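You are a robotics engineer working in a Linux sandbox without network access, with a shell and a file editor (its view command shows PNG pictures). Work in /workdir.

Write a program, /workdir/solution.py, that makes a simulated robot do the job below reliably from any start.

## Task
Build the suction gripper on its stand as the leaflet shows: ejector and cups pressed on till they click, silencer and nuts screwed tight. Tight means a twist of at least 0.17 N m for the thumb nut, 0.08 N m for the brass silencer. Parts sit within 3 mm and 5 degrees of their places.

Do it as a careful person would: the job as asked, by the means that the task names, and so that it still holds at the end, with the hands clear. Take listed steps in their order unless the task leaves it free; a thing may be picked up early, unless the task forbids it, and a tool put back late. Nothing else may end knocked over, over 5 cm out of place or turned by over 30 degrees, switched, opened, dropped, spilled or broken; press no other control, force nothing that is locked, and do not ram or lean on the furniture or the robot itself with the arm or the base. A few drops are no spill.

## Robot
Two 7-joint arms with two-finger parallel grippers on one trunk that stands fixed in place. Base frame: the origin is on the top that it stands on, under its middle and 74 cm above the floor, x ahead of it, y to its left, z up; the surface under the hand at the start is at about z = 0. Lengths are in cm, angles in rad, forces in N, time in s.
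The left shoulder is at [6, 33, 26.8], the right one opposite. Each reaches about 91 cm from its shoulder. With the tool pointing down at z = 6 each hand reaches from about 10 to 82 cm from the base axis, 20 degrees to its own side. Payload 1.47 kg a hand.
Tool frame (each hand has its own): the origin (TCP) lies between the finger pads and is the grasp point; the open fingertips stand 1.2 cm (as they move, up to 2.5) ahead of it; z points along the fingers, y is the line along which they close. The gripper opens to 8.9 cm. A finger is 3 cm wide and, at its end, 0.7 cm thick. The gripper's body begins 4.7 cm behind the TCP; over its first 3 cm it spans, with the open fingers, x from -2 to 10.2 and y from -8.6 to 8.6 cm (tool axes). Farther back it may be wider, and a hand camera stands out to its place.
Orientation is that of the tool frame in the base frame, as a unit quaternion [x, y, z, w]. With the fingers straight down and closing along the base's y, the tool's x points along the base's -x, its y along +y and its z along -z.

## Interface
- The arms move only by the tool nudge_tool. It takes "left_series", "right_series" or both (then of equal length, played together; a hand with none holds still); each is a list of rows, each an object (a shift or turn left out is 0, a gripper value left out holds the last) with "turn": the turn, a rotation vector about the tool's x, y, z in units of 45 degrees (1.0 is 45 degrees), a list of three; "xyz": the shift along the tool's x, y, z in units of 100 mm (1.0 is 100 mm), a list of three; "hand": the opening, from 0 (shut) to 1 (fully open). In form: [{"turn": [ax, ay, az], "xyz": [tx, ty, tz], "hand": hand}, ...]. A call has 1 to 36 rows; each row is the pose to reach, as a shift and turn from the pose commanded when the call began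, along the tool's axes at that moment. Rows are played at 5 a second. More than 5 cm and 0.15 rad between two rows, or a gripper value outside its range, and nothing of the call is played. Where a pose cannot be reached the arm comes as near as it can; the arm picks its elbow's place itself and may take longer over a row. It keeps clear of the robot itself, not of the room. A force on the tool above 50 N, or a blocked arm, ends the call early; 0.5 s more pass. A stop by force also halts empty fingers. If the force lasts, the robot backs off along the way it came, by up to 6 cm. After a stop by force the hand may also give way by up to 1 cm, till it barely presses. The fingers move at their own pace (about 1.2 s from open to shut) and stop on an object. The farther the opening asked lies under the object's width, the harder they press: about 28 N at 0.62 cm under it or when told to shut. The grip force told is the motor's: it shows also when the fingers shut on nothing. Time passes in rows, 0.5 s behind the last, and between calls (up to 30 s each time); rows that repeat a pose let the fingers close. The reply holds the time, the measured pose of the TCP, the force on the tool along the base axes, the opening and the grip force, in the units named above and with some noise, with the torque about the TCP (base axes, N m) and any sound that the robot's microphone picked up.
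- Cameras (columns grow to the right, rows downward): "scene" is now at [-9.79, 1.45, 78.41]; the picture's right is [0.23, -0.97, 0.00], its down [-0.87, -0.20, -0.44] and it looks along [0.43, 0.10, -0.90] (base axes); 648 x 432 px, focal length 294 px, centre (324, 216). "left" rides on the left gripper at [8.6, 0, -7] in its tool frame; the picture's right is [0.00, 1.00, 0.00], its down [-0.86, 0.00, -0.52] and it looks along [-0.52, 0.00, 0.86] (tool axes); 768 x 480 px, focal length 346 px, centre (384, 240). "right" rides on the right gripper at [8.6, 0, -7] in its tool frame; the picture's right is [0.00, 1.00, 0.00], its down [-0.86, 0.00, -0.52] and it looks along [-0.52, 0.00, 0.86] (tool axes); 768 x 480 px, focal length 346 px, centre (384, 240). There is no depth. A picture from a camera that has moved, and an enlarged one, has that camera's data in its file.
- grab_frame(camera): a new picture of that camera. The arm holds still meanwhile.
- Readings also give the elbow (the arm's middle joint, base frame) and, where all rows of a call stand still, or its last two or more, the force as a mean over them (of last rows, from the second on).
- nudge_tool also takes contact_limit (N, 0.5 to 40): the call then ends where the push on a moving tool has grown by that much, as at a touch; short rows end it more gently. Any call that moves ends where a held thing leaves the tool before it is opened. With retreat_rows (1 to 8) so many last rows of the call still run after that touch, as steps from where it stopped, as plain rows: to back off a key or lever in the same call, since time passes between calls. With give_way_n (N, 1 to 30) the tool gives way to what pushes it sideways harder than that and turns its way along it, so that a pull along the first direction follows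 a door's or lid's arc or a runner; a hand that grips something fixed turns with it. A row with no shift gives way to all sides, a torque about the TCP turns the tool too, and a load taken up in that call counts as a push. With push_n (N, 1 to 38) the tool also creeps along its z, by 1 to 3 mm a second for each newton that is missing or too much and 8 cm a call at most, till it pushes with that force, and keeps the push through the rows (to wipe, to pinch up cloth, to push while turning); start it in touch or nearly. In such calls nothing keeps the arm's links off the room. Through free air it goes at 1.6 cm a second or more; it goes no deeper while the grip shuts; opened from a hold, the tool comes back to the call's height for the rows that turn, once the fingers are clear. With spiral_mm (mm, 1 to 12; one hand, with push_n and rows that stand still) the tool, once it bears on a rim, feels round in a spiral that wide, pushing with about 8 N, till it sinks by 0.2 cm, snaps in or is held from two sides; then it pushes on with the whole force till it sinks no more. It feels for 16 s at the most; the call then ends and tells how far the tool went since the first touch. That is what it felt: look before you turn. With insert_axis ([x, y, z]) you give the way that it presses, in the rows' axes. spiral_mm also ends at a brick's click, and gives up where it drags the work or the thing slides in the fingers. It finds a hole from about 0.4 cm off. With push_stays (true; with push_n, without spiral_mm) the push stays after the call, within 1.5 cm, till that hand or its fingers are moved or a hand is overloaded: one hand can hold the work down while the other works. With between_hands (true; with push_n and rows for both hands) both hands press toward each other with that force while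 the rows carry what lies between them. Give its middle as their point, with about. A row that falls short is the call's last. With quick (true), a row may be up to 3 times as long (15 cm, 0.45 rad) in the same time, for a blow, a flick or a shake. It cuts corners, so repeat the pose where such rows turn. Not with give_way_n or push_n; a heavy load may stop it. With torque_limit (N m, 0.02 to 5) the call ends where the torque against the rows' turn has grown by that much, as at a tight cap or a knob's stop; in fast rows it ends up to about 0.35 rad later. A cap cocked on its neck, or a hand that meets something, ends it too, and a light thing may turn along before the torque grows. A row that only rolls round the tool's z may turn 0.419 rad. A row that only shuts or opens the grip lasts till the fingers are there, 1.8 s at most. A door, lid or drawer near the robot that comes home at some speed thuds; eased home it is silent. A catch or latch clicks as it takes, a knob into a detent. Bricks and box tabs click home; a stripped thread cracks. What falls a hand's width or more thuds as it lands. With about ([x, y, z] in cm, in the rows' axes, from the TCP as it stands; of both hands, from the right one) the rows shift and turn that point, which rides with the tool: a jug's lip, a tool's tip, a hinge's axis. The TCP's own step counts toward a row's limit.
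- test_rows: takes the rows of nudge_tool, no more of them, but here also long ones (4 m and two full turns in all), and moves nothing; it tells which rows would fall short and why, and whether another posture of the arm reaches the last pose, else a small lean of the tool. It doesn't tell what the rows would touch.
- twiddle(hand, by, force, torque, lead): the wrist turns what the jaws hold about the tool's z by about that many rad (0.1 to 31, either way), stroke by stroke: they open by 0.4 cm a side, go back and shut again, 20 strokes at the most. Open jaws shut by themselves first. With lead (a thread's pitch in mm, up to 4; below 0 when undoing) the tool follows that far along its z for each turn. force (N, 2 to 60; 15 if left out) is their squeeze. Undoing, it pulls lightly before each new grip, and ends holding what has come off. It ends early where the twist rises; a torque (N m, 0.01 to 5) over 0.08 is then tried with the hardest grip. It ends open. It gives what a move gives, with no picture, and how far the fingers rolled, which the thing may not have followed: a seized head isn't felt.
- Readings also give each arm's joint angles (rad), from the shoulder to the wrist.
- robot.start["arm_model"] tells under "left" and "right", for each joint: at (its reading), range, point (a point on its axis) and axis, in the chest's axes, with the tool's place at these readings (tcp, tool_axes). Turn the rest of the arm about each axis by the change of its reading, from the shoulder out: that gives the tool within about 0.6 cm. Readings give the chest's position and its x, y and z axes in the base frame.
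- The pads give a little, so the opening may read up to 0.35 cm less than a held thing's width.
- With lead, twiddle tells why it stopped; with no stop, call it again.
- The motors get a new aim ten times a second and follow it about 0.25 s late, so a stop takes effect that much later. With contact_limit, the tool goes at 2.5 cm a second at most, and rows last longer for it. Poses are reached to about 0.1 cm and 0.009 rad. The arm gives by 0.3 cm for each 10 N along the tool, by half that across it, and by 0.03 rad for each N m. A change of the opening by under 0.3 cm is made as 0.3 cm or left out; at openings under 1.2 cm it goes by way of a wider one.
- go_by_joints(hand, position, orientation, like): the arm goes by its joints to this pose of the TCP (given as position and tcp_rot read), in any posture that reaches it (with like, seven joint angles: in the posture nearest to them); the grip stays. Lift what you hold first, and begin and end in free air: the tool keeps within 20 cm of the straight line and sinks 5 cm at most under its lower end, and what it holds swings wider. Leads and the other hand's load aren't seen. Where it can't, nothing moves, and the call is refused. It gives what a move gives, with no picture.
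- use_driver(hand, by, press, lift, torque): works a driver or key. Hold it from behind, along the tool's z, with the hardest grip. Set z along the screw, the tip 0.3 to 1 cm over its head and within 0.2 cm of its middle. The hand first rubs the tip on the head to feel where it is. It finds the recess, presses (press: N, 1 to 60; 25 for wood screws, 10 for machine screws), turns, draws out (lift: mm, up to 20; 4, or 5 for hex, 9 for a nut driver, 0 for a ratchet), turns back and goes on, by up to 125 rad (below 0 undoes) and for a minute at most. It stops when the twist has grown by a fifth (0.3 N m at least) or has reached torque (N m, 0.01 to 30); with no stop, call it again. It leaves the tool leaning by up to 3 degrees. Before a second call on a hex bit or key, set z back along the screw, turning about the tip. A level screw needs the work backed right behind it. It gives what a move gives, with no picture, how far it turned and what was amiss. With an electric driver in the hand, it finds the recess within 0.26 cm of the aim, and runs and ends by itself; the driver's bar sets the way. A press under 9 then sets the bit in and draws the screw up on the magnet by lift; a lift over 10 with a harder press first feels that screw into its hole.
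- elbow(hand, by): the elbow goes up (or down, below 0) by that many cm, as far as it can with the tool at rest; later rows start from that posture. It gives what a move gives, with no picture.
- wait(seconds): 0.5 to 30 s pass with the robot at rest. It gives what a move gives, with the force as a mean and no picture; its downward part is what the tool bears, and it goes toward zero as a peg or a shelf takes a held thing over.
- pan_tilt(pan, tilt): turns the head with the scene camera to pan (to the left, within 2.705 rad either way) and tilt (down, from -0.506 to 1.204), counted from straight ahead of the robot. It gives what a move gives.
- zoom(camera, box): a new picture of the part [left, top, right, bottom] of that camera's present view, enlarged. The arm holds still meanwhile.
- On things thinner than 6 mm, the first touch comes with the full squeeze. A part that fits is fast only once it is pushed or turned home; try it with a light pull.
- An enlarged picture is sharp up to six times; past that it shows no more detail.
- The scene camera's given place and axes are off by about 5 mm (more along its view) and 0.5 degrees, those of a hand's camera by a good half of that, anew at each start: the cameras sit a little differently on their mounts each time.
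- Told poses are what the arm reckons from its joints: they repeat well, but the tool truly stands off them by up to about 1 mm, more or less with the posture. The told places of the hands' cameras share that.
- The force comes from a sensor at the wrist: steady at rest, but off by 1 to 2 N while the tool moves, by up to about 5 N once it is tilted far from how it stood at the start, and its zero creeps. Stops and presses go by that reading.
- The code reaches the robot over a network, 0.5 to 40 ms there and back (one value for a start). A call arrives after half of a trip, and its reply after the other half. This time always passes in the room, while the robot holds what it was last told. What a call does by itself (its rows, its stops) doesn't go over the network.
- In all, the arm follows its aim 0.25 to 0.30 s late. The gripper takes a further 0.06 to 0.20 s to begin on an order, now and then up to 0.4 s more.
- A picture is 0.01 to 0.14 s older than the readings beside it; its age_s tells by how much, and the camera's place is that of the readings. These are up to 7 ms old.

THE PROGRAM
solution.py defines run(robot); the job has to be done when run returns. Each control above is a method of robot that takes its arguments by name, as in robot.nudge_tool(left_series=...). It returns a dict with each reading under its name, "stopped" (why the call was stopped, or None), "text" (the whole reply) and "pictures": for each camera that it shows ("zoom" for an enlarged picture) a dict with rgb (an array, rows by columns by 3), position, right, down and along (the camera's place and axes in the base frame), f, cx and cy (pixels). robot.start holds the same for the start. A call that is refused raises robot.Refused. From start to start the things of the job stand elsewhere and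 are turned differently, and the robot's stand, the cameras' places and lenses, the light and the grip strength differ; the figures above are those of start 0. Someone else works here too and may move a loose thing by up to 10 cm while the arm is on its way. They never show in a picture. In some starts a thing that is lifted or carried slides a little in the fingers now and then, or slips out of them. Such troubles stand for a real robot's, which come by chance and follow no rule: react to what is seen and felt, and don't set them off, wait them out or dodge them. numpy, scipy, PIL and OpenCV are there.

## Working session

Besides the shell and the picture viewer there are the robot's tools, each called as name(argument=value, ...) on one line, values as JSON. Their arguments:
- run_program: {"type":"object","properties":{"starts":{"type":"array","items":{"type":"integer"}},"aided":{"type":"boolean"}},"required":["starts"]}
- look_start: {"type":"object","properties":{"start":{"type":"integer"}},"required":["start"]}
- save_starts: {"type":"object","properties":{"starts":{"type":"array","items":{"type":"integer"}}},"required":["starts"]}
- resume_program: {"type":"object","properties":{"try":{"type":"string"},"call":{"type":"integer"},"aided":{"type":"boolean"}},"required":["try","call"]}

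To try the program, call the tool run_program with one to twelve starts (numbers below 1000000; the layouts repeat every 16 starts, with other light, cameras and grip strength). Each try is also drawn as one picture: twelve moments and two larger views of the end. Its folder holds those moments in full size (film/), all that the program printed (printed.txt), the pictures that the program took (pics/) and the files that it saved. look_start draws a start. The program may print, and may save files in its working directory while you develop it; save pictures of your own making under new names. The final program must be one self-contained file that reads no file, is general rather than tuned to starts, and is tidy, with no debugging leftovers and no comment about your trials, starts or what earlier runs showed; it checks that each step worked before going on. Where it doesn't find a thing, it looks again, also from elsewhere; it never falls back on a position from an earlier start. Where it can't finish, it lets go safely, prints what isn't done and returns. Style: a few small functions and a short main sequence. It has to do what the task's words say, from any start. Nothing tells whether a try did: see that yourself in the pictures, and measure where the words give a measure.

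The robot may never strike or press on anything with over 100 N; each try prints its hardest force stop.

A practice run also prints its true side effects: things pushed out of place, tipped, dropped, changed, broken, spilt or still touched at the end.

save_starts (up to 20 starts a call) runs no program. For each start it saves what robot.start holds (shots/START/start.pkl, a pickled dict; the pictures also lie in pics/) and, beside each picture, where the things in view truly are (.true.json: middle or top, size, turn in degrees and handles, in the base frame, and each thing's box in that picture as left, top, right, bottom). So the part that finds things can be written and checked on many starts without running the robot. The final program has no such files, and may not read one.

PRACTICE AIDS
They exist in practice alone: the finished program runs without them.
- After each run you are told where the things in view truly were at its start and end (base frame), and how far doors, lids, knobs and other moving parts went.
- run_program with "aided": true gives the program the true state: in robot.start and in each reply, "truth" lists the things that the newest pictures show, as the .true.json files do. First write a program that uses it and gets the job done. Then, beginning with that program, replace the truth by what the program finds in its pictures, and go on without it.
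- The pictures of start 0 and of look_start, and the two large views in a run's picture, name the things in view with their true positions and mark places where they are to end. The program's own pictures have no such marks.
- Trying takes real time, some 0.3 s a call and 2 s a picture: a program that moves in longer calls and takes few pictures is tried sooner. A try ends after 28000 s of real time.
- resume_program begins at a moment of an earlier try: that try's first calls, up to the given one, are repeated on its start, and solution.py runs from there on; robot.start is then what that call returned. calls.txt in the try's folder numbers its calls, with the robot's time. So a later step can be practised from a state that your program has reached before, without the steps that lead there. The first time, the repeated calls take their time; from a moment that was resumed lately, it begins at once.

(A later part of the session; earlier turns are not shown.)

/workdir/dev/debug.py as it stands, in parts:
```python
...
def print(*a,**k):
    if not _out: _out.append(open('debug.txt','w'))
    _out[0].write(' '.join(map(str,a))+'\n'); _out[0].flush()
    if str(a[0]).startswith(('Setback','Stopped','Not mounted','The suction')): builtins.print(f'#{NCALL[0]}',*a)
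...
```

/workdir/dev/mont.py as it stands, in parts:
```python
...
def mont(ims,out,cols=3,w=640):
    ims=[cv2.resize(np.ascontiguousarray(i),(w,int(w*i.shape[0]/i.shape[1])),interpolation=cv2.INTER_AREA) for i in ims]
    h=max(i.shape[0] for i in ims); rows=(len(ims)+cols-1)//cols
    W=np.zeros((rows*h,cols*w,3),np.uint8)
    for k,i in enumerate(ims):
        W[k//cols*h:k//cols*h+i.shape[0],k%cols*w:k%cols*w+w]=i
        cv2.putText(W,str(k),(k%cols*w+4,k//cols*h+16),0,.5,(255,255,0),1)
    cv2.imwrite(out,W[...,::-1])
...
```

```bash
cd /workdir/dev; cat s7_plan.py s9_mount.py
```

```text
# ---------------------------------------------------------------- planning

BACK, HIGH = 7, 15.5        # how far before a grip the hand looks; the height above which it travels
HULL = box_points(gripper_boxes(6))
CHANCE = np.random.default_rng(0)
POST = Kind("post of the robot", Shape([
    (disc(sides=12), [(6.4, 0), (6.4, 0.9), (4.8, 0.9), (4.8, 10), (5.5, 15), (5.5, 33)], STEEL),
], 0.8), STEEL, [])


class Bench:
    """What is known to stand on the bench, and the room that it leaves."""

    def __init__(self, robot):
        self.hands, self.head = [Hand(robot, name) for name in HANDS], Camera(robot, "scene")
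        self.things = [Thing(POST, pose(at), False) for at in ((0, 0, 0), (6, 33, 0), (6, -33, 0))]
        self.stand = self.leaflet = None
        self.setbacks = 0       # failed attempts at the present step; they vary the choice of grips
        self.doubts = []        # places where a part was expected and not found

    @property
    def ground(self):
        return [thing for thing in self.things if thing.kind.floors]

    @property
    def parts(self):
        return [thing for thing in self.things if thing.kind in PARTS]

    def loose(self, kind):
        return [thing for thing in self.things if thing.kind is kind and thing.loose]

    def doubts_about(self, part):
        return sum(np.linalg.norm(part.middle - place) < 2 for place in self.doubts)

    def other(self, hand):
        return self.hands[hand is self.hands[0]]

    def room(self, T, boxes, skip=None, more=()):
        """How far boxes in the frame T stay from the wall and from all things but one."""
        corners = apply(T, box_points(boxes))
        low, high = corners.min(0), corners.max(0)
        room = [min(3, self.leaflet.middle[0] + 2 - high[0]) if low[2] > 0.15 else -1]
        for thing in (*self.things, *more):
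            if thing is not skip and np.linalg.norm(thing.middle - T[:3, 3]) < thing.kind.shape.radius + 22:
                cloud = thing.cloud
                cloud = cloud[((cloud > low - (3, 3, 0.15)) & (cloud < high + 3)).all(1)]
                distance = box_distance(boxes, apply(inv(T), cloud))
                room.append(distance - (np.clip(0.75 * distance, 0, 0.8) if thing.kind in (LEAFLET, POST) else 0))
        return min(room)

    def arm_clear(self, hand, q):
        """Whether the arm stays over the bench and keeps off the leaflet, the stand and the parked arm."""
        T, balls = hand.linkage.balls(q)
        back, centre = self.leaflet.middle[0] - 4, self.stand.middle[1]
        near, out = np.r_[self.leaflet.cloud, self.stand.cloud[::20] + 6 * Z], self.other(hand).keep_out
        return (within(balls, [(-back, min(centre, 0) - 58, 11), (back, max(centre, 0) + 58, np.inf)]).all()
                and cdist(balls, near).min() > 7 and (cdist(balls, out[:, :3]) > out[:, 3] + 4.4).all()
                and (cdist(apply(T, HULL), out[:, :3]) > out[:, 3]).all())

    def way_clear(self, hand, start, end):
        """Whether the arm can swing from one posture to the other."""
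        other = self.other(hand)
        fingers = apply(other.T, box_points(other.boxes, 4))
        for q in np.linspace(start, end, 14)[1:-1]:
            T = hand.linkage.forward(q)[0]
            if min(self.room(T, hand.boxes, hand.part), box_distance(hand.boxes, apply(inv(T), fingers))) < 1.2:
                return False
            if not self.arm_clear(hand, q):
                return False
        return True

    def postures(self, hand, T, work=None):
        """Postures at T from which the arm can go straight on to the pose of work."""
        found = [q for q in hand.linkage.postures(T if work is None else work) if hand.linkage.strain(q) < 3]
        found = [hand.linkage.solve(T, q) for q in found if self.arm_clear(hand, q)]
        return [q for q in found if q is not None and self.arm_clear(hand, q)]

    def routes(self, hand, goal, work=None):
        """Free ways to the goal, as lists of poses with their postures: direct, over the top or by way of a stop."""
        postures = [hand.home_q] if goal is hand.home else self.postures(hand, goal, work)
        for via, lift, q in product((None, (32, 15 * hand.side, 40), (25, 35 * hand.side, 30)), (0, 10), postures[:4]):
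            ends = [(hand.T, hand.q), (goal, q)]
            stops = [(pose(lift * Z) @ T, near) for T, near in ends if lift and T[2, 3] < 40]
            stops = [(T, hand.linkage.solve(T, near)) for T, near in stops]
            if via:
                halt = pose(via) @ DOWN
                stops.insert(int(lift and hand.T[2, 3] < 40), (halt, hand.linkage.postures(halt)[0]))
            legs = [ends[0], *stops, ends[1]]
            if all(b[1] is not None and self.way_clear(hand, a[1], b[1]) for a, b in zip(legs, legs[1:])):
                yield legs[1:]


def aloft(T, boxes):
    """The pose, raised if need be till the boxes are above all that stands on the bench."""
    return pose(max(0, HIGH - apply(T, box_points(boxes))[:, 2].min()) * Z) @ T


def backed(T, distance=BACK):
    return T @ pose(-distance * Z)


@dataclass
class Grip:
    tool: np.ndarray        # the tool's pose in the part's frame
    width: float
    cost: float
    spare: float = 1.6      # how much wider the fingers stand as they come
    slack: float = 0.4      # how much wider they may stand once they hold

    def boxes(self, wide=True):
        return np.concatenate([gripper_boxes(self.width + extra) for extra in {0, wide * self.spare}])


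def grips(sites, angles=(0,), slides=(0,), depths=(0.4,)):
    """Grips at the sites, by the angle of approach, the place on the pads and how far the tips pass the site."""
    for rank, (point, axes, width) in enumerate(sites):
        for axis, sign, angle in product(axes, (1, -1), angles):
            z = turn(axis, angle)[:3, :3] @ (-Z if abs(axis[2]) < 0.5 else Y)
            frame = pose(point, np.c_[np.cross(sign * axis, z), sign * axis, z])
            for slide, depth in product(slides, depths):
                cost = 0.1 * rank + 0.6 * abs(slide) + 2 * (max(depths) - depth)
                yield Grip(frame @ pose((slide, 0, depth - fingertip(width))), width, cost)


def any_grips(sites):
    return grips(sites, range(0, 360, 15), (0, 0.7, -0.7, 1.25, -1.25), (0.55, 0.4, 0.25))


def facing(hand, T):
    """-1 where the hand's camera is on its shoulder's side, 1 where it is on the far side."""
    return unit((T[:3, 3] - hand.linkage.points[0])[:2]) @ T[:2, 0]


def workable(bench, part, candidates, hands, wanted=lambda hand, grip: True):
    """The hands and grips by which the part can be picked up: those with most room first, then the plainest."""
    ranked = []
    for grip in candidates:
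        T = part.T @ grip.tool
        lean = degrees_between(T[:3, 2], -Z)
        if lean < 70 and abs(T[2, 1]) < 0.3:
            for rank, hand in enumerate(hands):
                cost = grip.cost + lean / 25 + max(T[2, 0] * -1.5, 0) + 0.7 * rank + 0.15 * facing(hand, T)
                ranked.append((cost + bench.setbacks * CHANCE.random(), hand, grip))
    ranked.sort(key=lambda entry: entry[0])
    for spare, margin, limit in ((1.6, 0.6, 1), (1.0, 0.25, 3), (0.8, 0.08, np.inf)):
        for cost, hand, grip in ranked:
            grip, T = replace(grip, spare=spare), part.T @ grip.tool
            way = [T, backed(T, BACK / 2), backed(T), aloft(backed(T), grip.boxes())]
            if cost < ranked[0][0] + limit and all(bench.room(W, grip.boxes(), part) > margin for W in way):
                own = box_distance(gripper_boxes(grip.width + 0.3), apply(inv(grip.tool), part.kind.shape.cloud))
                if own > 0.03 and not hand.failed_at(T) and bench.postures(hand, way[-1], T) and wanted(hand, grip):
                    yield hand, grip


def apart(giving, taking, margin=0.3):
    """Whether two grips on one part leave each other room to come, open and go."""
    for moving, still in ((giving, taking), (taking, giving)):
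        points = apply(inv(moving.tool) @ still.tool, box_points(still.boxes(False), 5))
        if any(box_distance(moving.boxes(), points + back * Z) < margin for back in (0, 1.5, 4)):
            return False
    return True


def meetings(bench, giver, giving, taking):
    """Poses in mid-air at which a part can pass from the giver's grip to the other hand's."""
    across = unit(giving.tool[:3, 2] - taking.tool[:3, 2])
    along = unit(giving.tool[:3, 2] + taking.tool[:3, 2] + 0.01 * giving.tool[:3, 0])
    along = unit(along - across * (along @ across))
    level = pose(axes=np.c_[-giver.side * Y, -Z, giver.side * X] @ np.c_[across, along, np.cross(across, along)].T)
    for swing, tip, roll in product((0, 25, -25), (0, 20, -20), (0, -30, 30, -60, 60, -90, 90, 180)):
        T = pose((min(34, bench.leaflet.middle[0] - 24), 0, 30)) @ turn(Z, swing) @ turn(X, tip) @ turn(Y, roll) @ level
        stops = [(hand, grip, backed(T @ grip.tool, BACK + 3), T @ grip.tool)
                 for hand, grip in ((giver, giving), (bench.other(giver), taking))]
        if all(min(bench.room(W, grip.boxes()) for W in way) > 2.5 and bench.postures(hand, *way)
               for hand, grip, *way in stops):
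            yield T


def landings(bench, hand, hold, seat, width):
    """The turns about its own axis with which the hand can bring a part so held onto its seat."""
    tools = [(angle, bench.stand.T @ seat.T @ turn(Z, angle) @ inv(hold)) for angle in seat.kind.turns]
    for angle, T in sorted(tools, key=lambda pair: facing(hand, pair[1])):
        room = bench.room(T, gripper_boxes(width + 1.2), hand.part or seat.part)
        if room > 0.3 and bench.postures(hand, pose(9 * Z) @ T, T):
            yield angle


def can_land(bench, hand, grip, seat):
    return next(landings(bench, hand, inv(grip.tool), seat, grip.width), None) is not None


def passing(bench, part, hands, seat):
    """A plan to turn the part upright by passing it on: the giver, both grips and where they meet."""
    takings = list(grips(part.kind.top_grips[:3]))
    takings = takings[::3] if len(takings) > 6 else takings
    takings = {hand: [grip for grip in takings if can_land(bench, bench.other(hand), grip, seat)] for hand in hands}
    for giver, giving in workable(bench, part, any_grips(part.kind.low_grips), hands):
        for taking in takings[giver]:
            T = next(meetings(bench, giver, giving, taking), None) if apart(giving, taking) else None
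            if T is not None:
                return giver, giving, taking, T
    return None


def plan_to_mount(bench, part, seat):
    """A hand and a grip that lead to the seat, directly or by passing the part on; None if there is none."""
    hands = sorted(bench.hands, key=lambda hand: abs(hand.T[1, 3]) / 4 - hand.side * part.middle[1])
    candidates = grips(part.kind.top_grips[:3], slides=(0, 0.6, -0.6)) if part.T[2, 2] > 0.6 else []
    plan = next(workable(bench, part, candidates, hands, lambda hand, grip: can_land(bench, hand, grip, seat)), None)
    return plan or (passing(bench, part, hands, seat) if part.T[2, 2] < 0.9 else None)


def plan_to_move(bench, part):
    """A hand and a grip that will do to carry the part; None if there is none."""
    hands, kind = sorted(bench.hands, key=lambda hand: -hand.side * part.middle[1]), part.kind
    candidates = (replace(grip, slack=0.7) for grip in any_grips([*kind.top_grips, *kind.odd_grips, *kind.low_grips]))
    return next(workable(bench, part, candidates, hands), None)


def squared(T):
    """The pose, tipped as little as it takes for its z to be plumb or level."""
    z = T[:3, 2]
    nearest = z * ((0, 0, 1) if abs(z[2]) > 0.65 else (1, 1, 0))
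    return turn(unit(np.cross(z, nearest)), degrees_between(z, nearest)) @ T


def free_places(bench, hand):
    """Poses in which the held part could be set down, the roomiest first: squarely or else the way that it lay."""
    part, shape = hand.part, hand.part.kind.shape
    clouds = np.concatenate([thing.cloud[::5, :2] for thing in bench.things if thing is not part])
    spots = np.array([(x, y) for x in range(15, 48, 3) for y in range(-39, 40, 3) if np.hypot(x - 6, abs(y) - 33) > 25])
    room = np.minimum(cdist(spots, clouds).min(1), shape.radius + 7) + 0.3 * bench.setbacks * CHANCE.random(len(spots))
    room -= 0.04 * cdist(spots, [(33, 0), part.middle[:2]]).sum(1)
    for T in (squared(hand.lay), hand.lay):
        foot = np.r_[apply(T, shape.middle)[:2], apply(T, shape.corners)[:, 2].min()]
        for spot, yaw in product(spots[np.argsort(-room)[:30]], (0, 45, -45, 90, -90, 180)):
            yield pose((*spot, 0)) @ turn(Z, yaw) @ pose(-foot) @ T


# ---------------------------------------------------------------- mounting

TRIES = 10
RAISED = [np.r_[0, 0, z, 0, 0, 0] for z in (0.5, 1)]


def seat_as_seen(bench, seat, view):
    """The seat's pose, from where the picture shows the thing that the part goes on."""
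    host, T = (seat.guide.part, seat.guide.T) if seat.guide else (bench.stand, FLAT)
    view = with_screens(view, all_but(bench, host))
    seen, share, _ = refine(host.kind.shape, bench.stand.T @ T, [view], (0.3, 0.3, 0.03, 0.001, 0.001, 0.02),
                            CLOSE, nudges=SIDEWAYS)
    if share < 0.2:
        raise Trouble(f"the {host.kind.name} is not seen in its place")
    return seen @ inv(T) @ seat.T


def is_on(part, goal, above):
    """Whether the part stands straight at the goal or no more than so far above it."""
    off = (part.T - goal)[:3, 3]
    return np.linalg.norm(off[:2]) < 0.3 and -0.3 < off[2] < above and degrees_between(part.T[:3, 2], Z) < 5


def hover(bench, hand, seat):
    """Brings the held part over its seat; gives the pose that the part is to end in."""
    angle = next(landings(bench, hand, hand.hold, seat, hand.width), None)
    if angle is None:
        raise Trouble(f"the {seat.kind.name} cannot be brought to its seat")
    goal = bench.stand.T @ seat.T @ turn(Z, angle)
    come_to(bench, hand, pose((seat.kind.entry + 1.5) * Z) @ goal @ inv(hand.hold), goal @ inv(hand.hold))
    view = hand.look(np.r_[hand.part.cloud, ball(goal[:3, 3], 3.5)])
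    check_hold(hand, view)
    return seat_as_seen(bench, seat, view) @ turn(Z, angle)


def lower(hand, goal, feel):
    """Lowers the held part till it touches; if it catches, or if asked to, feels for the way in."""
    part, tool = hand.part, goal @ inv(hand.hold)
    hand.reach(pose((part.kind.entry + 0.2) * Z) @ tool, pace=0.5)
    touched = hand.move(pose(-0.6 * Z) @ tool, pace=0.12, contact_limit=4)
    if touched and (feel or (part.T - goal)[2, 3] > part.kind.proud):
        hand.play(STILL, push_n=8, spiral_mm=4, insert_axis=list(-hand.T[2, :3]))
        check_hold(hand, hand.look(ball(part.middle, part.kind.shape.radius + 1)))


def press(hand, force):
    """Pushes the held part down; tells whether it has clicked home or at least withstands a light pull."""
    up = hand.T[2, :3]
    hand.play(np.zeros((10, 6)), push_n=force, insert_axis=list(-up))
    for _ in range(14):
        borne = hand.read("force")[2]
        if hand.clicked or borne < -3:
            return True
        hand.play([np.r_[(0.08 + 0.025 * max(borne, 0)) * up, 0, 0, 0]] * 2)
    return False


def put_on(bench, hand, seat):
    """Sets the held part on its seat and, if it is a push fit, presses it home; gives the pose that it is to end in."""
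    part, kind, goal = hand.part, seat.kind, bench.stand.T @ seat.T
    seat.part = part
    for again in (False, True):
        hand.clicked = False
        if again or not is_on(part, goal, kind.proud):
            goal = hover(bench, hand, seat)
            lower(hand, goal, feel=again)
        if hand.clicked or is_on(part, goal, kind.proud):
            if not kind.push or press(hand, kind.push + 6 * again):
                return goal
    raise Trouble(f"the {kind.name} does not go onto its seat")


def screw(hand):
    """Turns the held part tight, with the hand set on its axis."""
    kind, height = hand.part.kind, next(grips(hand.part.kind.top_grips)).tool[2, 3]
    across = unit(hand.T[:3, 1] * (1, 1, 0))
    centred = pose(hand.part.T[:3, 3] + height * Z, np.c_[np.cross(Z, across), across, -Z])
    if np.linalg.norm(between(hand.T, centred) / (0.2, 0.2, 0.3, 0.04, 0.04, 1)) > 1:
        let_go(hand)
        hand.reach(centred, pace=0.5)
    hand.part = None
    for _ in range(5):
        stopped = hand.call("twiddle", hand=hand.name, by=31, torque=kind.twist, lead=1.0)["stopped"]
        if stopped or (centred - hand.T)[2, 3] > kind.proud + 0.3:
            break
    if "torque asked for" not in str(stopped):
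        raise Trouble(f"the {kind.name} did not get tight")


def look_on_seat(bench, hand, seat, goal):
    """Measures how the part stands on its seat."""
    part = seat.part
    view = with_screens(hand.look(ball(goal[:3, 3], part.kind.shape.radius + 2.5)), all_but(bench, part))
    part.T, _, score = refine(part.kind.shape, goal, [view], (0.15, 0.15, 0.3, 0.03, 0.03, 0.03), CLOSE, nudges=RAISED)
    if score < 1:
        seat.part = None
        raise Lost(f"the {part.kind.name} is not on its seat")


def grip_again(bench, seat):
    """Takes hold of the part that may have been left on its seat; gives the hand."""
    part = seat.part
    part.T = bench.stand.T @ seat.T
    for hand, grip in workable(bench, part, grips(part.kind.top_grips[:3]), bench.hands):
        come_to(bench, hand, backed(part.T @ grip.tool), part.T @ grip.tool, grip.width + 3)
        look_on_seat(bench, hand, seat, part.T)
        seat.part, hand.lay = None, FLAT
        close_on(hand, part, grip)
        return hand
    raise Trouble(f"there is no room to grip the {part.kind.name} on its seat")


def mount(bench, seat):
    """One step of the leaflet: fetches the part, sets it on, makes it fast and looks at the result."""
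    hand = grip_again(bench, seat) if seat.part else fetch(bench, seat)
    part, goal = hand.part, put_on(bench, hand, seat)
    if part.kind.twist:
        screw(hand)
    else:
        let_go(hand)
    hand.move(backed(hand.T, 5), pace=1)
    look_on_seat(bench, hand, seat, goal)
    if not is_on(part, goal, 0.3):
        raise Trouble(f"the {part.kind.name} does not sit in its place")
    part.T, part.loose = bench.stand.T @ seat.T, False


# ---------------------------------------------------------------- the job

def free_hands(bench, seats):
    for hand in bench.hands:
        if hand.part:
            for seat in seats:
                seat.part = None if seat.part is hand.part and not hand.shut else seat.part
            set_down(bench, hand)


def keep_trying(bench, seats, task, *arguments):
    """Does the task; after a setback it frees the hands, looks over the bench and starts on it again."""
    for bench.setbacks in range(TRIES):
        try:
            free_hands(bench, seats)
            if bench.setbacks and task is not get_to_know and not any(seat.part and seat.part.loose for seat in seats):
                survey(bench)
            return task(bench, *arguments)
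        except (Trouble, ValueError, cv2.error) as trouble:
            print(f"Setback: {trouble}.")
    raise Trouble("too many setbacks")


def withdraw(bench):
    """Lowers whatever is still held till it touches, lets go and takes the hands away."""
    for hand in bench.hands:
        with suppress(Trouble):
            if hand.part:
                hand.move(pose(-hand.part.cloud[:, 2].min() * Z) @ hand.T, pace=1, contact_limit=3)
                let_go(hand)
        with suppress(Trouble):
            if bench.stand:
                park(bench, hand)


def run(robot):
    bench, seats = Bench(robot), leaflet_steps()
    try:
        keep_trying(bench, seats, get_to_know)
        keep_trying(bench, seats, clear_round_stand, seats)
        for seat in seats:
            keep_trying(bench, seats, mount, seat)
    except Trouble as trouble:
        print(f"Stopped: {trouble}.")
        with suppress(Trouble):
            free_hands(bench, seats)
    withdraw(bench)
    left = [seat.kind.name for seat in seats if not seat.part or seat.part.loose]
    print("Not mounted: " + ", ".join(left) if left else "The suction gripper is built.")
```

```bash
cd /workdir; cat dev/mont.py; cat dev/lib.py; ls runs/039_start104; ls runs/039_start104/pics | sed -n '1,400p' | grep png | tr '\n' ' '; sed -n 285,345p runs/039_start104/calls.txt
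```

```text
import sys,pickle,numpy as np,cv2
def mont(ims,out,cols=3,w=640):
    ims=[cv2.resize(np.ascontiguousarray(i),(w,int(w*i.shape[0]/i.shape[1])),interpolation=cv2.INTER_AREA) for i in ims]
    h=max(i.shape[0] for i in ims); rows=(len(ims)+cols-1)//cols
    W=np.zeros((rows*h,cols*w,3),np.uint8)
    for k,i in enumerate(ims):
        W[k//cols*h:k//cols*h+i.shape[0],k%cols*w:k%cols*w+w]=i
        cv2.putText(W,str(k),(k%cols*w+4,k//cols*h+16),0,.5,(255,255,0),1)
    cv2.imwrite(out,W[...,::-1])
if __name__=='__main__':
    L=pickle.load(open(sys.argv[1],'rb'))
    idx=eval(sys.argv[2]) if len(sys.argv)>2 else range(len(L))
    mont([L[i]['rgb'] for i in idx],'pics/m.png',int(sys.argv[3]) if len(sys.argv)>3 else 3,int(sys.argv[4]) if len(sys.argv)>4 else 640)
import glob,json,pickle,time,sys,os
for _f in sorted(glob.glob('/workdir/dev/s[0-9]_*.py')): exec(compile(open(_f).read(),_f,'exec'))
from mont import mont
LENS_AXIS = np.array([-0.518, 0, 0.8555])
np.set_printoptions(precision=2,suppress=True,linewidth=170)
NAMES={'cup arm':ARM,'thumb nut':NUT,'suction cup':CUP,'vacuum ejector':EJECTOR,'brass silencer':SILENCER,'cup holder':HOLDER,'leaflet':LEAFLET}
def truth(s):
    out={}
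    for f in glob.glob(f'/workdir/shots/{s%16}/pics/000_*.true.json'):
        for t in json.load(open(f))['things']:
            out[(t['name'],round(t['centre'][0]),round(t['centre'][1]))]=t
    return list(out.values())
def draw(view,things,im=None,col=(255,255,0)):
    if im is None: im=np.ascontiguousarray(np.clip(view.rgb*160,0,255).astype(np.uint8))
    for t in things:
        for u,v in view.edges(t.kind.shape,inv(view.camera)@t.T)[1]: im[int(round(v)),int(round(u))]=col
    return im
def survey(s):
    D=pickle.load(open(f'/workdir/runs/009_start{s}/log.pkl','rb'))
    V=[View(p,D['white'][p['hand']]) for p in D['log']]
    for v,p in zip(V,D['log']):
        if p['hand']!='scene':
            lens=pose((8.6,0,-7),np.c_[Y,np.cross(LENS_AXIS,Y),LENS_AXIS]); v.expect(finger_shape(OPEN,.3),v.told@inv(lens))
    return V,D
STARTS=[1,2,3,5,6,7,8,9,10,11,13,14]
class Fake:
    class Refused(Exception): pass
    def __init__(s): s.start={}
def offline(path):
    g={}; src=open('/workdir/dev/debug.py').read(); a=src.index('def restore'); b=src.index('return b,seats')+15
    NCALL=[0]; g=dict(globals(),NCALL=NCALL); exec(src[a:b],g)
    r=Fake(); b,seats=g['restore'](r,pickle.load(open(path,'rb')))
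    for h in b.hands:
        q=h.home_q
        r.start.update({h.name+'_position':h.home[:3,3],h.name+'_tcp_rot':Rotation.from_matrix(h.home[:3,:3]).as_quat(),h.name+'_joint angles':q,h.name+'_finger_gap':8.88})
    return b,seats
calls.txt
film
film.png
pics
printed.txt
solution.py
000_left.png 000_right.png 000_scene.png 005_scene.png 006_zoom.png 007_zoom.png 009_zoom.png 010_zoom.png 011_zoom.png 012_zoom.png 016_zoom.png 019_zoom.png 023_zoom.png 027_zoom.png 032_zoom.png 036_zoom.png 040_zoom.png 043_zoom.png 044_zoom.png 049_zoom.png 058_zoom.png 063_zoom.png 075_zoom.png 084_zoom.png 090_zoom.png 097_zoom.png 102_zoom.png 113_zoom.png 120_zoom.png 126_zoom.png 129_zoom.png 138_zoom.png 139_zoom.png 140_zoom.png 141_zoom.png 142_zoom.png 143_zoom.png 147_zoom.png 154_zoom.png 155_zoom.png 156_zoom.png 157_zoom.png 158_zoom.png 159_zoom.png 163_zoom.png 170_zoom.png 176_zoom.png 182_zoom.png 189_zoom.png 195_zoom.png 199_zoom.png 210_zoom.png 212_zoom.png 213_zoom.png 214_zoom.png 215_zoom.png 216_zoom.png 217_zoom.png 221_zoom.png 229_zoom.png 230_zoom.png 231_zoom.png 232_zoom.png 233_zoom.png 234_zoom.png 238_zoom.png 241_zoom.png 244_zoom.png 247_zoom.png 249_zoom.png 250_zoom.png 251_zoom.png 252_zoom.png 253_zoom.png 255_zoom.png 259_zoom.png 265_zoom.png 270_zoom.png 271_zoom.png 272_zoom.png 273_zoom.png 274_zoom.png 275_zoom.png 278_zoom.png 282_zoom.png 285_zoom.png 288_zoom.png 290_zoom.png 291_zoom.png 292_zoom.png 293_zoom.png 294_zoom.png 296_zoom.png 299_zoom.png 304_zoom.png 311_zoom.png 315_zoom.png 325_zoom.png 334_zoom.png 338_zoom.png 342_zoom.png 343_zoom.png 344_zoom.png 345_zoom.png 346_zoom.png 347_zoom.png 351_zoom.png 354_zoom.png 357_zoom.png 360_zoom.png 362_zoom.png 363_zoom.png 364_zoom.png 365_zoom.png 366_zoom.png 368_zoom.png 371_zoom.png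 373_zoom.png 375_zoom.png 376_zoom.png 377_zoom.png 378_zoom.png 379_zoom.png 382_zoom.png 385_zoom.png 388_zoom.png 391_zoom.png 393_zoom.png 394_zoom.png 395_zoom.png 396_zoom.png 397_zoom.png 399_zoom.png 402_zoom.png 409_zoom.png 414_zoom.png 415_zoom.png 416_zoom.png 417_zoom.png 418_zoom.png 419_zoom.png 422_zoom.png 425_zoom.png 428_zoom.png 431_zoom.png 434_zoom.png 435_zoom.png 436_zoom.png 437_zoom.png 438_zoom.png 440_zoom.png 443_zoom.png 448_zoom.png 453_zoom.png 454_zoom.png 455_zoom.png 456_zoom.png 457_zoom.png 458_zoom.png 462_zoom.png 465_zoom.png 468_zoom.png 471_zoom.png 473_zoom.png 474_zoom.png 475_zoom.png 476_zoom.png 477_zoom.png 479_zoom.png 482_zoom.png 487_zoom.png 492_zoom.png 493_zoom.png 494_zoom.png 495_zoom.png 496_zoom.png 497_zoom.png 500_zoom.png 503_zoom.png 506_zoom.png 509_zoom.png 511_zoom.png 512_zoom.png 513_zoom.png 514_zoom.png 515_zoom.png 517_zoom.png 520_zoom.png 527_zoom.png 532_zoom.png 533_zoom.png 534_zoom.png 535_zoom.png 536_zoom.png 537_zoom.png 540_zoom.png 543_zoom.png 546_zoom.png 549_zoom.png 551_zoom.png 285 844.5 s zoom
286 849.2 s nudge_tool
287 851.2 s nudge_tool
288 916.5 s twiddle
289 976.5 s twiddle
290 999.3 s twiddle
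291 1001.5 s nudge_tool
292 1001.5 s zoom
293 1005.5 s nudge_tool
294 1009.5 s go_by_joints
295 1013.6 s nudge_tool
296 1013.6 s zoom
297 1015.9 s nudge_tool
298 1017.1 s go_by_joints
299 1021.3 s go_by_joints
300 1021.3 s zoom
301 1021.4 s zoom
302 1021.4 s zoom
303 1021.4 s zoom
304 1021.5 s zoom
305 1021.5 s zoom
306 1040.3 s go_by_joints
307 1041.4 s nudge_tool
308 1041.5 s zoom
309 1044.0 s go_by_joints
310 1045.2 s nudge_tool
311 1045.3 s zoom
312 1047.9 s go_by_joints
313 1049.0 s nudge_tool
314 1049.1 s zoom
315 1055.1 s go_by_joints
316 1056.3 s nudge_tool
317 1056.3 s zoom
318 1067.5 s go_by_joints
319 1067.5 s zoom
320 1067.5 s zoom
321 1067.6 s zoom
322 1067.6 s zoom
323 1067.6 s zoom
324 1069.6 s nudge_tool
325 1069.7 s zoom
326 1071.7 s nudge_tool
327 1073.6 s nudge_tool
328 1073.7 s zoom
329 1075.7 s nudge_tool
330 1099.6 s zoom
331 1099.6 s zoom
332 1099.6 s zoom
333 1099.7 s zoom
334 1099.7 s zoom
335 1099.8 s zoom
336 1118.5 s go_by_joints
337 1119.7 s nudge_tool
338 1119.7 s zoom
339 1122.3 s go_by_joints
340 1123.5 s nudge_tool
341 1123.5 s zoom
342 1126.1 s go_by_joints
343 1127.3 s nudge_tool
344 1127.3 s zoom
345 1133.3 s go_by_joints
```

```bash
cd /workdir; cat runs/039_start104/pics/290_zoom.json; echo; python3 - <<'E'
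import json,glob
for f in sorted(glob.glob('runs/039_start104/pics/*_zoom.json')):
    n=int(f.split('/')[-1][:3])
    if 205<n<420:
        d=json.load(open(f))
        print(n,{k:(v if not isinstance(v,list) else [round(x,2) for x in v]) for k,v in d.items() if k in('position','along','f','time_s','camera')})
E
```

```text
{"position": [-9.52, -0.01, 78.51], "right": [-0.0016, -1.0, 0.0], "down": [-0.8905, 0.0014, -0.455], "along": [0.455, -0.0007, -0.8905], "f": 481.2, "cx": 117.8, "cy": 166.1, "age_s": 0.105}
210 {'position': [21.29, 11.45, 24.86], 'along': [0.52, 0.0, -0.86], 'f': 1329.7}
212 {'position': [-9.52, -0.01, 78.51], 'along': [0.46, -0.0, -0.89], 'f': 738.6}
213 {'position': [-9.52, -0.01, 78.51], 'along': [0.46, -0.0, -0.89], 'f': 738.6}
214 {'position': [-9.52, -0.01, 78.51], 'along': [0.46, -0.0, -0.89], 'f': 738.6}
215 {'position': [35.99, 54.63, 67.02], 'along': [-0.0, -0.52, -0.86], 'f': 653.4}
216 {'position': [36.05, -54.64, 67.04], 'along': [0.0, 0.52, -0.85], 'f': 646.7}
217 {'position': [-9.52, -0.01, 78.51], 'along': [0.46, -0.0, -0.89], 'f': 300.1}
221 {'position': [34.15, 33.31, 17.28], 'along': [-0.01, 0.51, -0.86], 'f': 1494.0}
229 {'position': [-9.52, -0.01, 78.51], 'along': [0.46, -0.0, -0.89], 'f': 738.6}
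230 {'position': [-9.52, -0.01, 78.51], 'along': [0.46, -0.0, -0.89], 'f': 738.6}
231 {'position': [-9.52, -0.01, 78.51], 'along': [0.46, -0.0, -0.89], 'f': 738.6}
232 {'position': [36.02, 54.68, 67.03], 'along': [-0.0, -0.51, -0.86], 'f': 656.6}
233 {'position': [36.05, -54.64, 67.04], 'along': [0.0, 0.52, -0.85], 'f': 646.7}
234 {'position': [-9.52, -0.01, 78.51], 'along': [0.46, -0.0, -0.89], 'f': 300.1}
238 {'position': [29.98, -4.56, 31.01], 'along': [0.0, 0.52, -0.86], 'f': 615.6}
241 {'position': [37.63, 5.03, 34.89], 'along': [-0.52, 0.0, -0.85], 'f': 705.4}
244 {'position': [29.88, 14.74, 30.98], 'along': [0.0, -0.51, -0.86], 'f': 612.8}
247 {'position': [17.36, 5.05, 41.01], 'along': [0.52, 0.0, -0.86], 'f': 765.9}
249 {'position': [-9.52, -0.01, 78.51], 'along': [0.46, -0.0, -0.89], 'f': 481.2}
250 {'position': [-9.52, -0.01, 78.51], 'along': [0.46, -0.0, -0.89], 'f': 481.2}
251 {'position': [-9.52, -0.01, 78.51], 'along': [0.46, -0.0, -0.89], 'f': 481.2}
252 {'position': [35.95, 54.68, 67.02], 'along': [0.0, -0.51, -0.86], 'f': 488.8}
253 {'position': [36.05, -54.64, 67.04], 'along': [0.0, 0.52, -0.85], 'f': 484.4}
255 {'position': [35.97, 50.88, 70.0], 'along': [-0.01, -0.11, -0.99], 'f': 730.6}
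259 {'position': [35.99, -50.83, 70.05], 'along': [-0.01, 0.1, -0.99], 'f': 728.6}
265 {'position': [-3.86, 60.64, 16.77], 'along': [-0.52, 0.23, -0.82], 'f': 1316.5}
270 {'position': [-9.52, -0.0, 78.51], 'along': [0.46, -0.0, -0.89], 'f': 738.6}
271 {'position': [-9.52, -0.0, 78.51], 'along': [0.46, -0.0, -0.89], 'f': 738.6}
272 {'position': [-9.52, -0.01, 78.51], 'along': [0.46, -0.0, -0.89], 'f': 738.6}
273 {'position': [35.96, 54.73, 67.01], 'along': [-0.0, -0.52, -0.86], 'f': 654.4}
274 {'position': [36.12, -54.67, 67.01], 'along': [-0.0, 0.52, -0.85], 'f': 646.7}
275 {'position': [-9.52, -0.01, 78.51], 'along': [0.46, -0.0, -0.89], 'f': 300.1}
278 {'position': [29.99, -4.53, 31.02], 'along': [-0.0, 0.52, -0.86], 'f': 614.2}
282 {'position': [37.61, 5.09, 34.92], 'along': [-0.52, 0.01, -0.85], 'f': 709.2}
285 {'position': [29.87, 14.74, 30.94], 'along': [0.01, -0.52, -0.85], 'f': 619.9}
288 {'position': [17.33, 5.04, 41.01], 'along': [0.51, 0.0, -0.86], 'f': 769.5}
290 {'position': [-9.52, -0.01, 78.51], 'along': [0.46, -0.0, -0.89], 'f': 481.2}
291 {'position': [-9.52, -0.01, 78.51], 'along': [0.46, -0.0, -0.89], 'f': 481.2}
292 {'position': [-9.52, -0.01, 78.51], 'along': [0.46, -0.0, -0.89], 'f': 481.2}
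293 {'position': [35.97, 54.69, 67.01], 'along': [0.0, -0.51, -0.86], 'f': 490.3}
294 {'position': [36.11, -54.68, 67.01], 'along': [-0.0, 0.52, -0.85], 'f': 485.3}
296 {'position': [36.02, 50.91, 70.03], 'along': [-0.0, -0.11, -0.99], 'f': 728.6}
299 {'position': [35.89, -50.81, 70.03], 'along': [0.0, 0.11, -0.99], 'f': 722.6}
304 {'position': [15.93, 11.41, 17.07], 'along': [-0.55, -0.11, -0.83], 'f': 1693.8}
311 {'position': [34.05, -13.53, 29.68], 'along': [-0.0, 0.97, -0.24], 'f': 1248.5}
315 {'position': [42.23, 10.62, 43.83], 'along': [-0.5, -0.51, -0.7], 'f': 2077.6}
325 {'position': [23.96, 17.57, 20.5], 'along': [0.36, -0.37, -0.86], 'f': 1192.5}
334 {'position': [38.13, 8.33, 22.96], 'along': [-0.49, 0.19, -0.85], 'f': 1343.1}
338 {'position': [-3.9, 49.96, 17.09], 'along': [-0.52, 0.0, -0.85], 'f': 1303.6}
342 {'position': [-9.52, -0.01, 78.51], 'along': [0.46, -0.0, -0.89], 'f': 738.6}
343 {'position': [-9.52, -0.01, 78.51], 'along': [0.46, -0.0, -0.89], 'f': 738.6}
344 {'position': [-9.52, -0.01, 78.51], 'along': [0.46, -0.0, -0.89], 'f': 738.6}
345 {'position': [35.98, 54.64, 66.99], 'along': [0.0, -0.52, -0.86], 'f': 654.4}
346 {'position': [36.03, -54.6, 67.08], 'along': [0.0, 0.52, -0.86], 'f': 649.3}
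347 {'position': [-9.52, -0.01, 78.51], 'along': [0.46, -0.0, -0.89], 'f': 300.1}
351 {'position': [29.96, -4.55, 30.95], 'along': [0.0, 0.52, -0.85], 'f': 615.6}
354 {'position': [37.65, 5.05, 34.89], 'along': [-0.52, 0.0, -0.85], 'f': 709.2}
357 {'position': [29.98, 14.69, 31.07], 'along': [0.0, -0.52, -0.86], 'f': 618.5}
360 {'position': [17.38, 5.17, 41.06], 'along': [0.51, -0.0, -0.86], 'f': 766.4}
362 {'position': [-9.52, -0.01, 78.51], 'along': [0.46, -0.0, -0.89], 'f': 481.2}
363 {'position': [-9.52, -0.01, 78.51], 'along': [0.46, -0.0, -0.89], 'f': 481.2}
364 {'position': [-9.52, -0.01, 78.51], 'along': [0.46, -0.0, -0.89], 'f': 481.2}
365 {'position': [36.01, 54.61, 66.98], 'along': [-0.0, -0.52, -0.86], 'f': 489.7}
366 {'position': [36.03, -54.6, 67.07], 'along': [0.0, 0.52, -0.86], 'f': 486.2}
368 {'position': [35.98, 50.81, 70.01], 'along': [-0.0, -0.1, -0.99], 'f': 729.0}
371 {'position': [36.14, -50.86, 70.07], 'along': [-0.0, 0.11, -0.99], 'f': 725.8}
373 {'position': [-9.52, -0.01, 78.51], 'along': [0.46, -0.0, -0.89], 'f': 738.6}
375 {'position': [-9.52, -0.01, 78.51], 'along': [0.46, -0.0, -0.89], 'f': 738.6}
376 {'position': [-9.52, -0.01, 78.51], 'along': [0.46, -0.0, -0.89], 'f': 738.6}
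377 {'position': [35.96, 54.77, 66.9], 'along': [0.0, -0.52, -0.85], 'f': 651.8}
378 {'position': [36.02, -54.67, 67.07], 'along': [0.0, 0.52, -0.86], 'f': 649.3}
379 {'position': [-9.52, -0.01, 78.51], 'along': [0.46, -0.0, -0.89], 'f': 300.1}
382 {'position': [29.98, -4.48, 30.99], 'along': [-0.0, 0.52, -0.86], 'f': 617.9}
385 {'position': [37.61, 5.01, 34.99], 'along': [-0.52, 0.01, -0.86], 'f': 705.4}
388 {'position': [29.89, 14.67, 30.94], 'along': [0.0, -0.52, -0.86], 'f': 615.6}
391 {'position': [17.39, 5.06, 41.05], 'along': [0.51, 0.0, -0.86], 'f': 768.6}
393 {'position': [-9.52, -0.01, 78.51], 'along': [0.46, -0.0, -0.89], 'f': 481.2}
394 {'position': [-9.52, -0.01, 78.51], 'along': [0.46, -0.0, -0.89], 'f': 481.2}
395 {'position': [-9.52, -0.01, 78.51], 'along': [0.46, -0.0, -0.89], 'f': 481.2}
396 {'position': [36.02, 54.68, 66.98], 'along': [-0.0, -0.52, -0.85], 'f': 488.0}
397 {'position': [36.02, -54.67, 67.07], 'along': [0.0, 0.52, -0.86], 'f': 487.1}
399 {'position': [35.91, 50.93, 70.01], 'along': [0.0, -0.1, -0.99], 'f': 729.0}
402 {'position': [36.0, -50.97, 70.02], 'along': [-0.0, 0.11, -0.99], 'f': 724.6}
409 {'position': [-0.79, 62.05, 17.08], 'along': [-0.53, 0.0, -0.85], 'f': 1555.2}
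414 {'position': [-9.52, -0.01, 78.51], 'along': [0.46, -0.0, -0.89], 'f': 738.6}
415 {'position': [-9.52, -0.01, 78.51], 'along': [0.46, -0.0, -0.89], 'f': 738.6}
416 {'position': [-9.52, -0.01, 78.51], 'along': [0.46, -0.0, -0.89], 'f': 738.6}
417 {'position': [35.95, 54.68, 66.98], 'along': [-0.0, -0.52, -0.85], 'f': 651.8}
418 {'position': [36.12, -54.59, 67.04], 'along': [0.0, 0.52, -0.86], 'f': 651.8}
419 {'position': [-9.52, -0.01, 78.51], 'along': [0.46, -0.0, -0.89], 'f': 300.1}
```

```bash
cd /workdir; python3 - <<'E'
import sys; sys.path.insert(0,'dev')
from mont import mont
import cv2
P='runs/039_start104/pics/%03d_zoom.png'
mont([cv2.imread(P%n)[...,::-1] for n in (215,221,229,232,252,255,265,249,304)],'pics/m.png',3,640)
E
```

```text
(no output)
```

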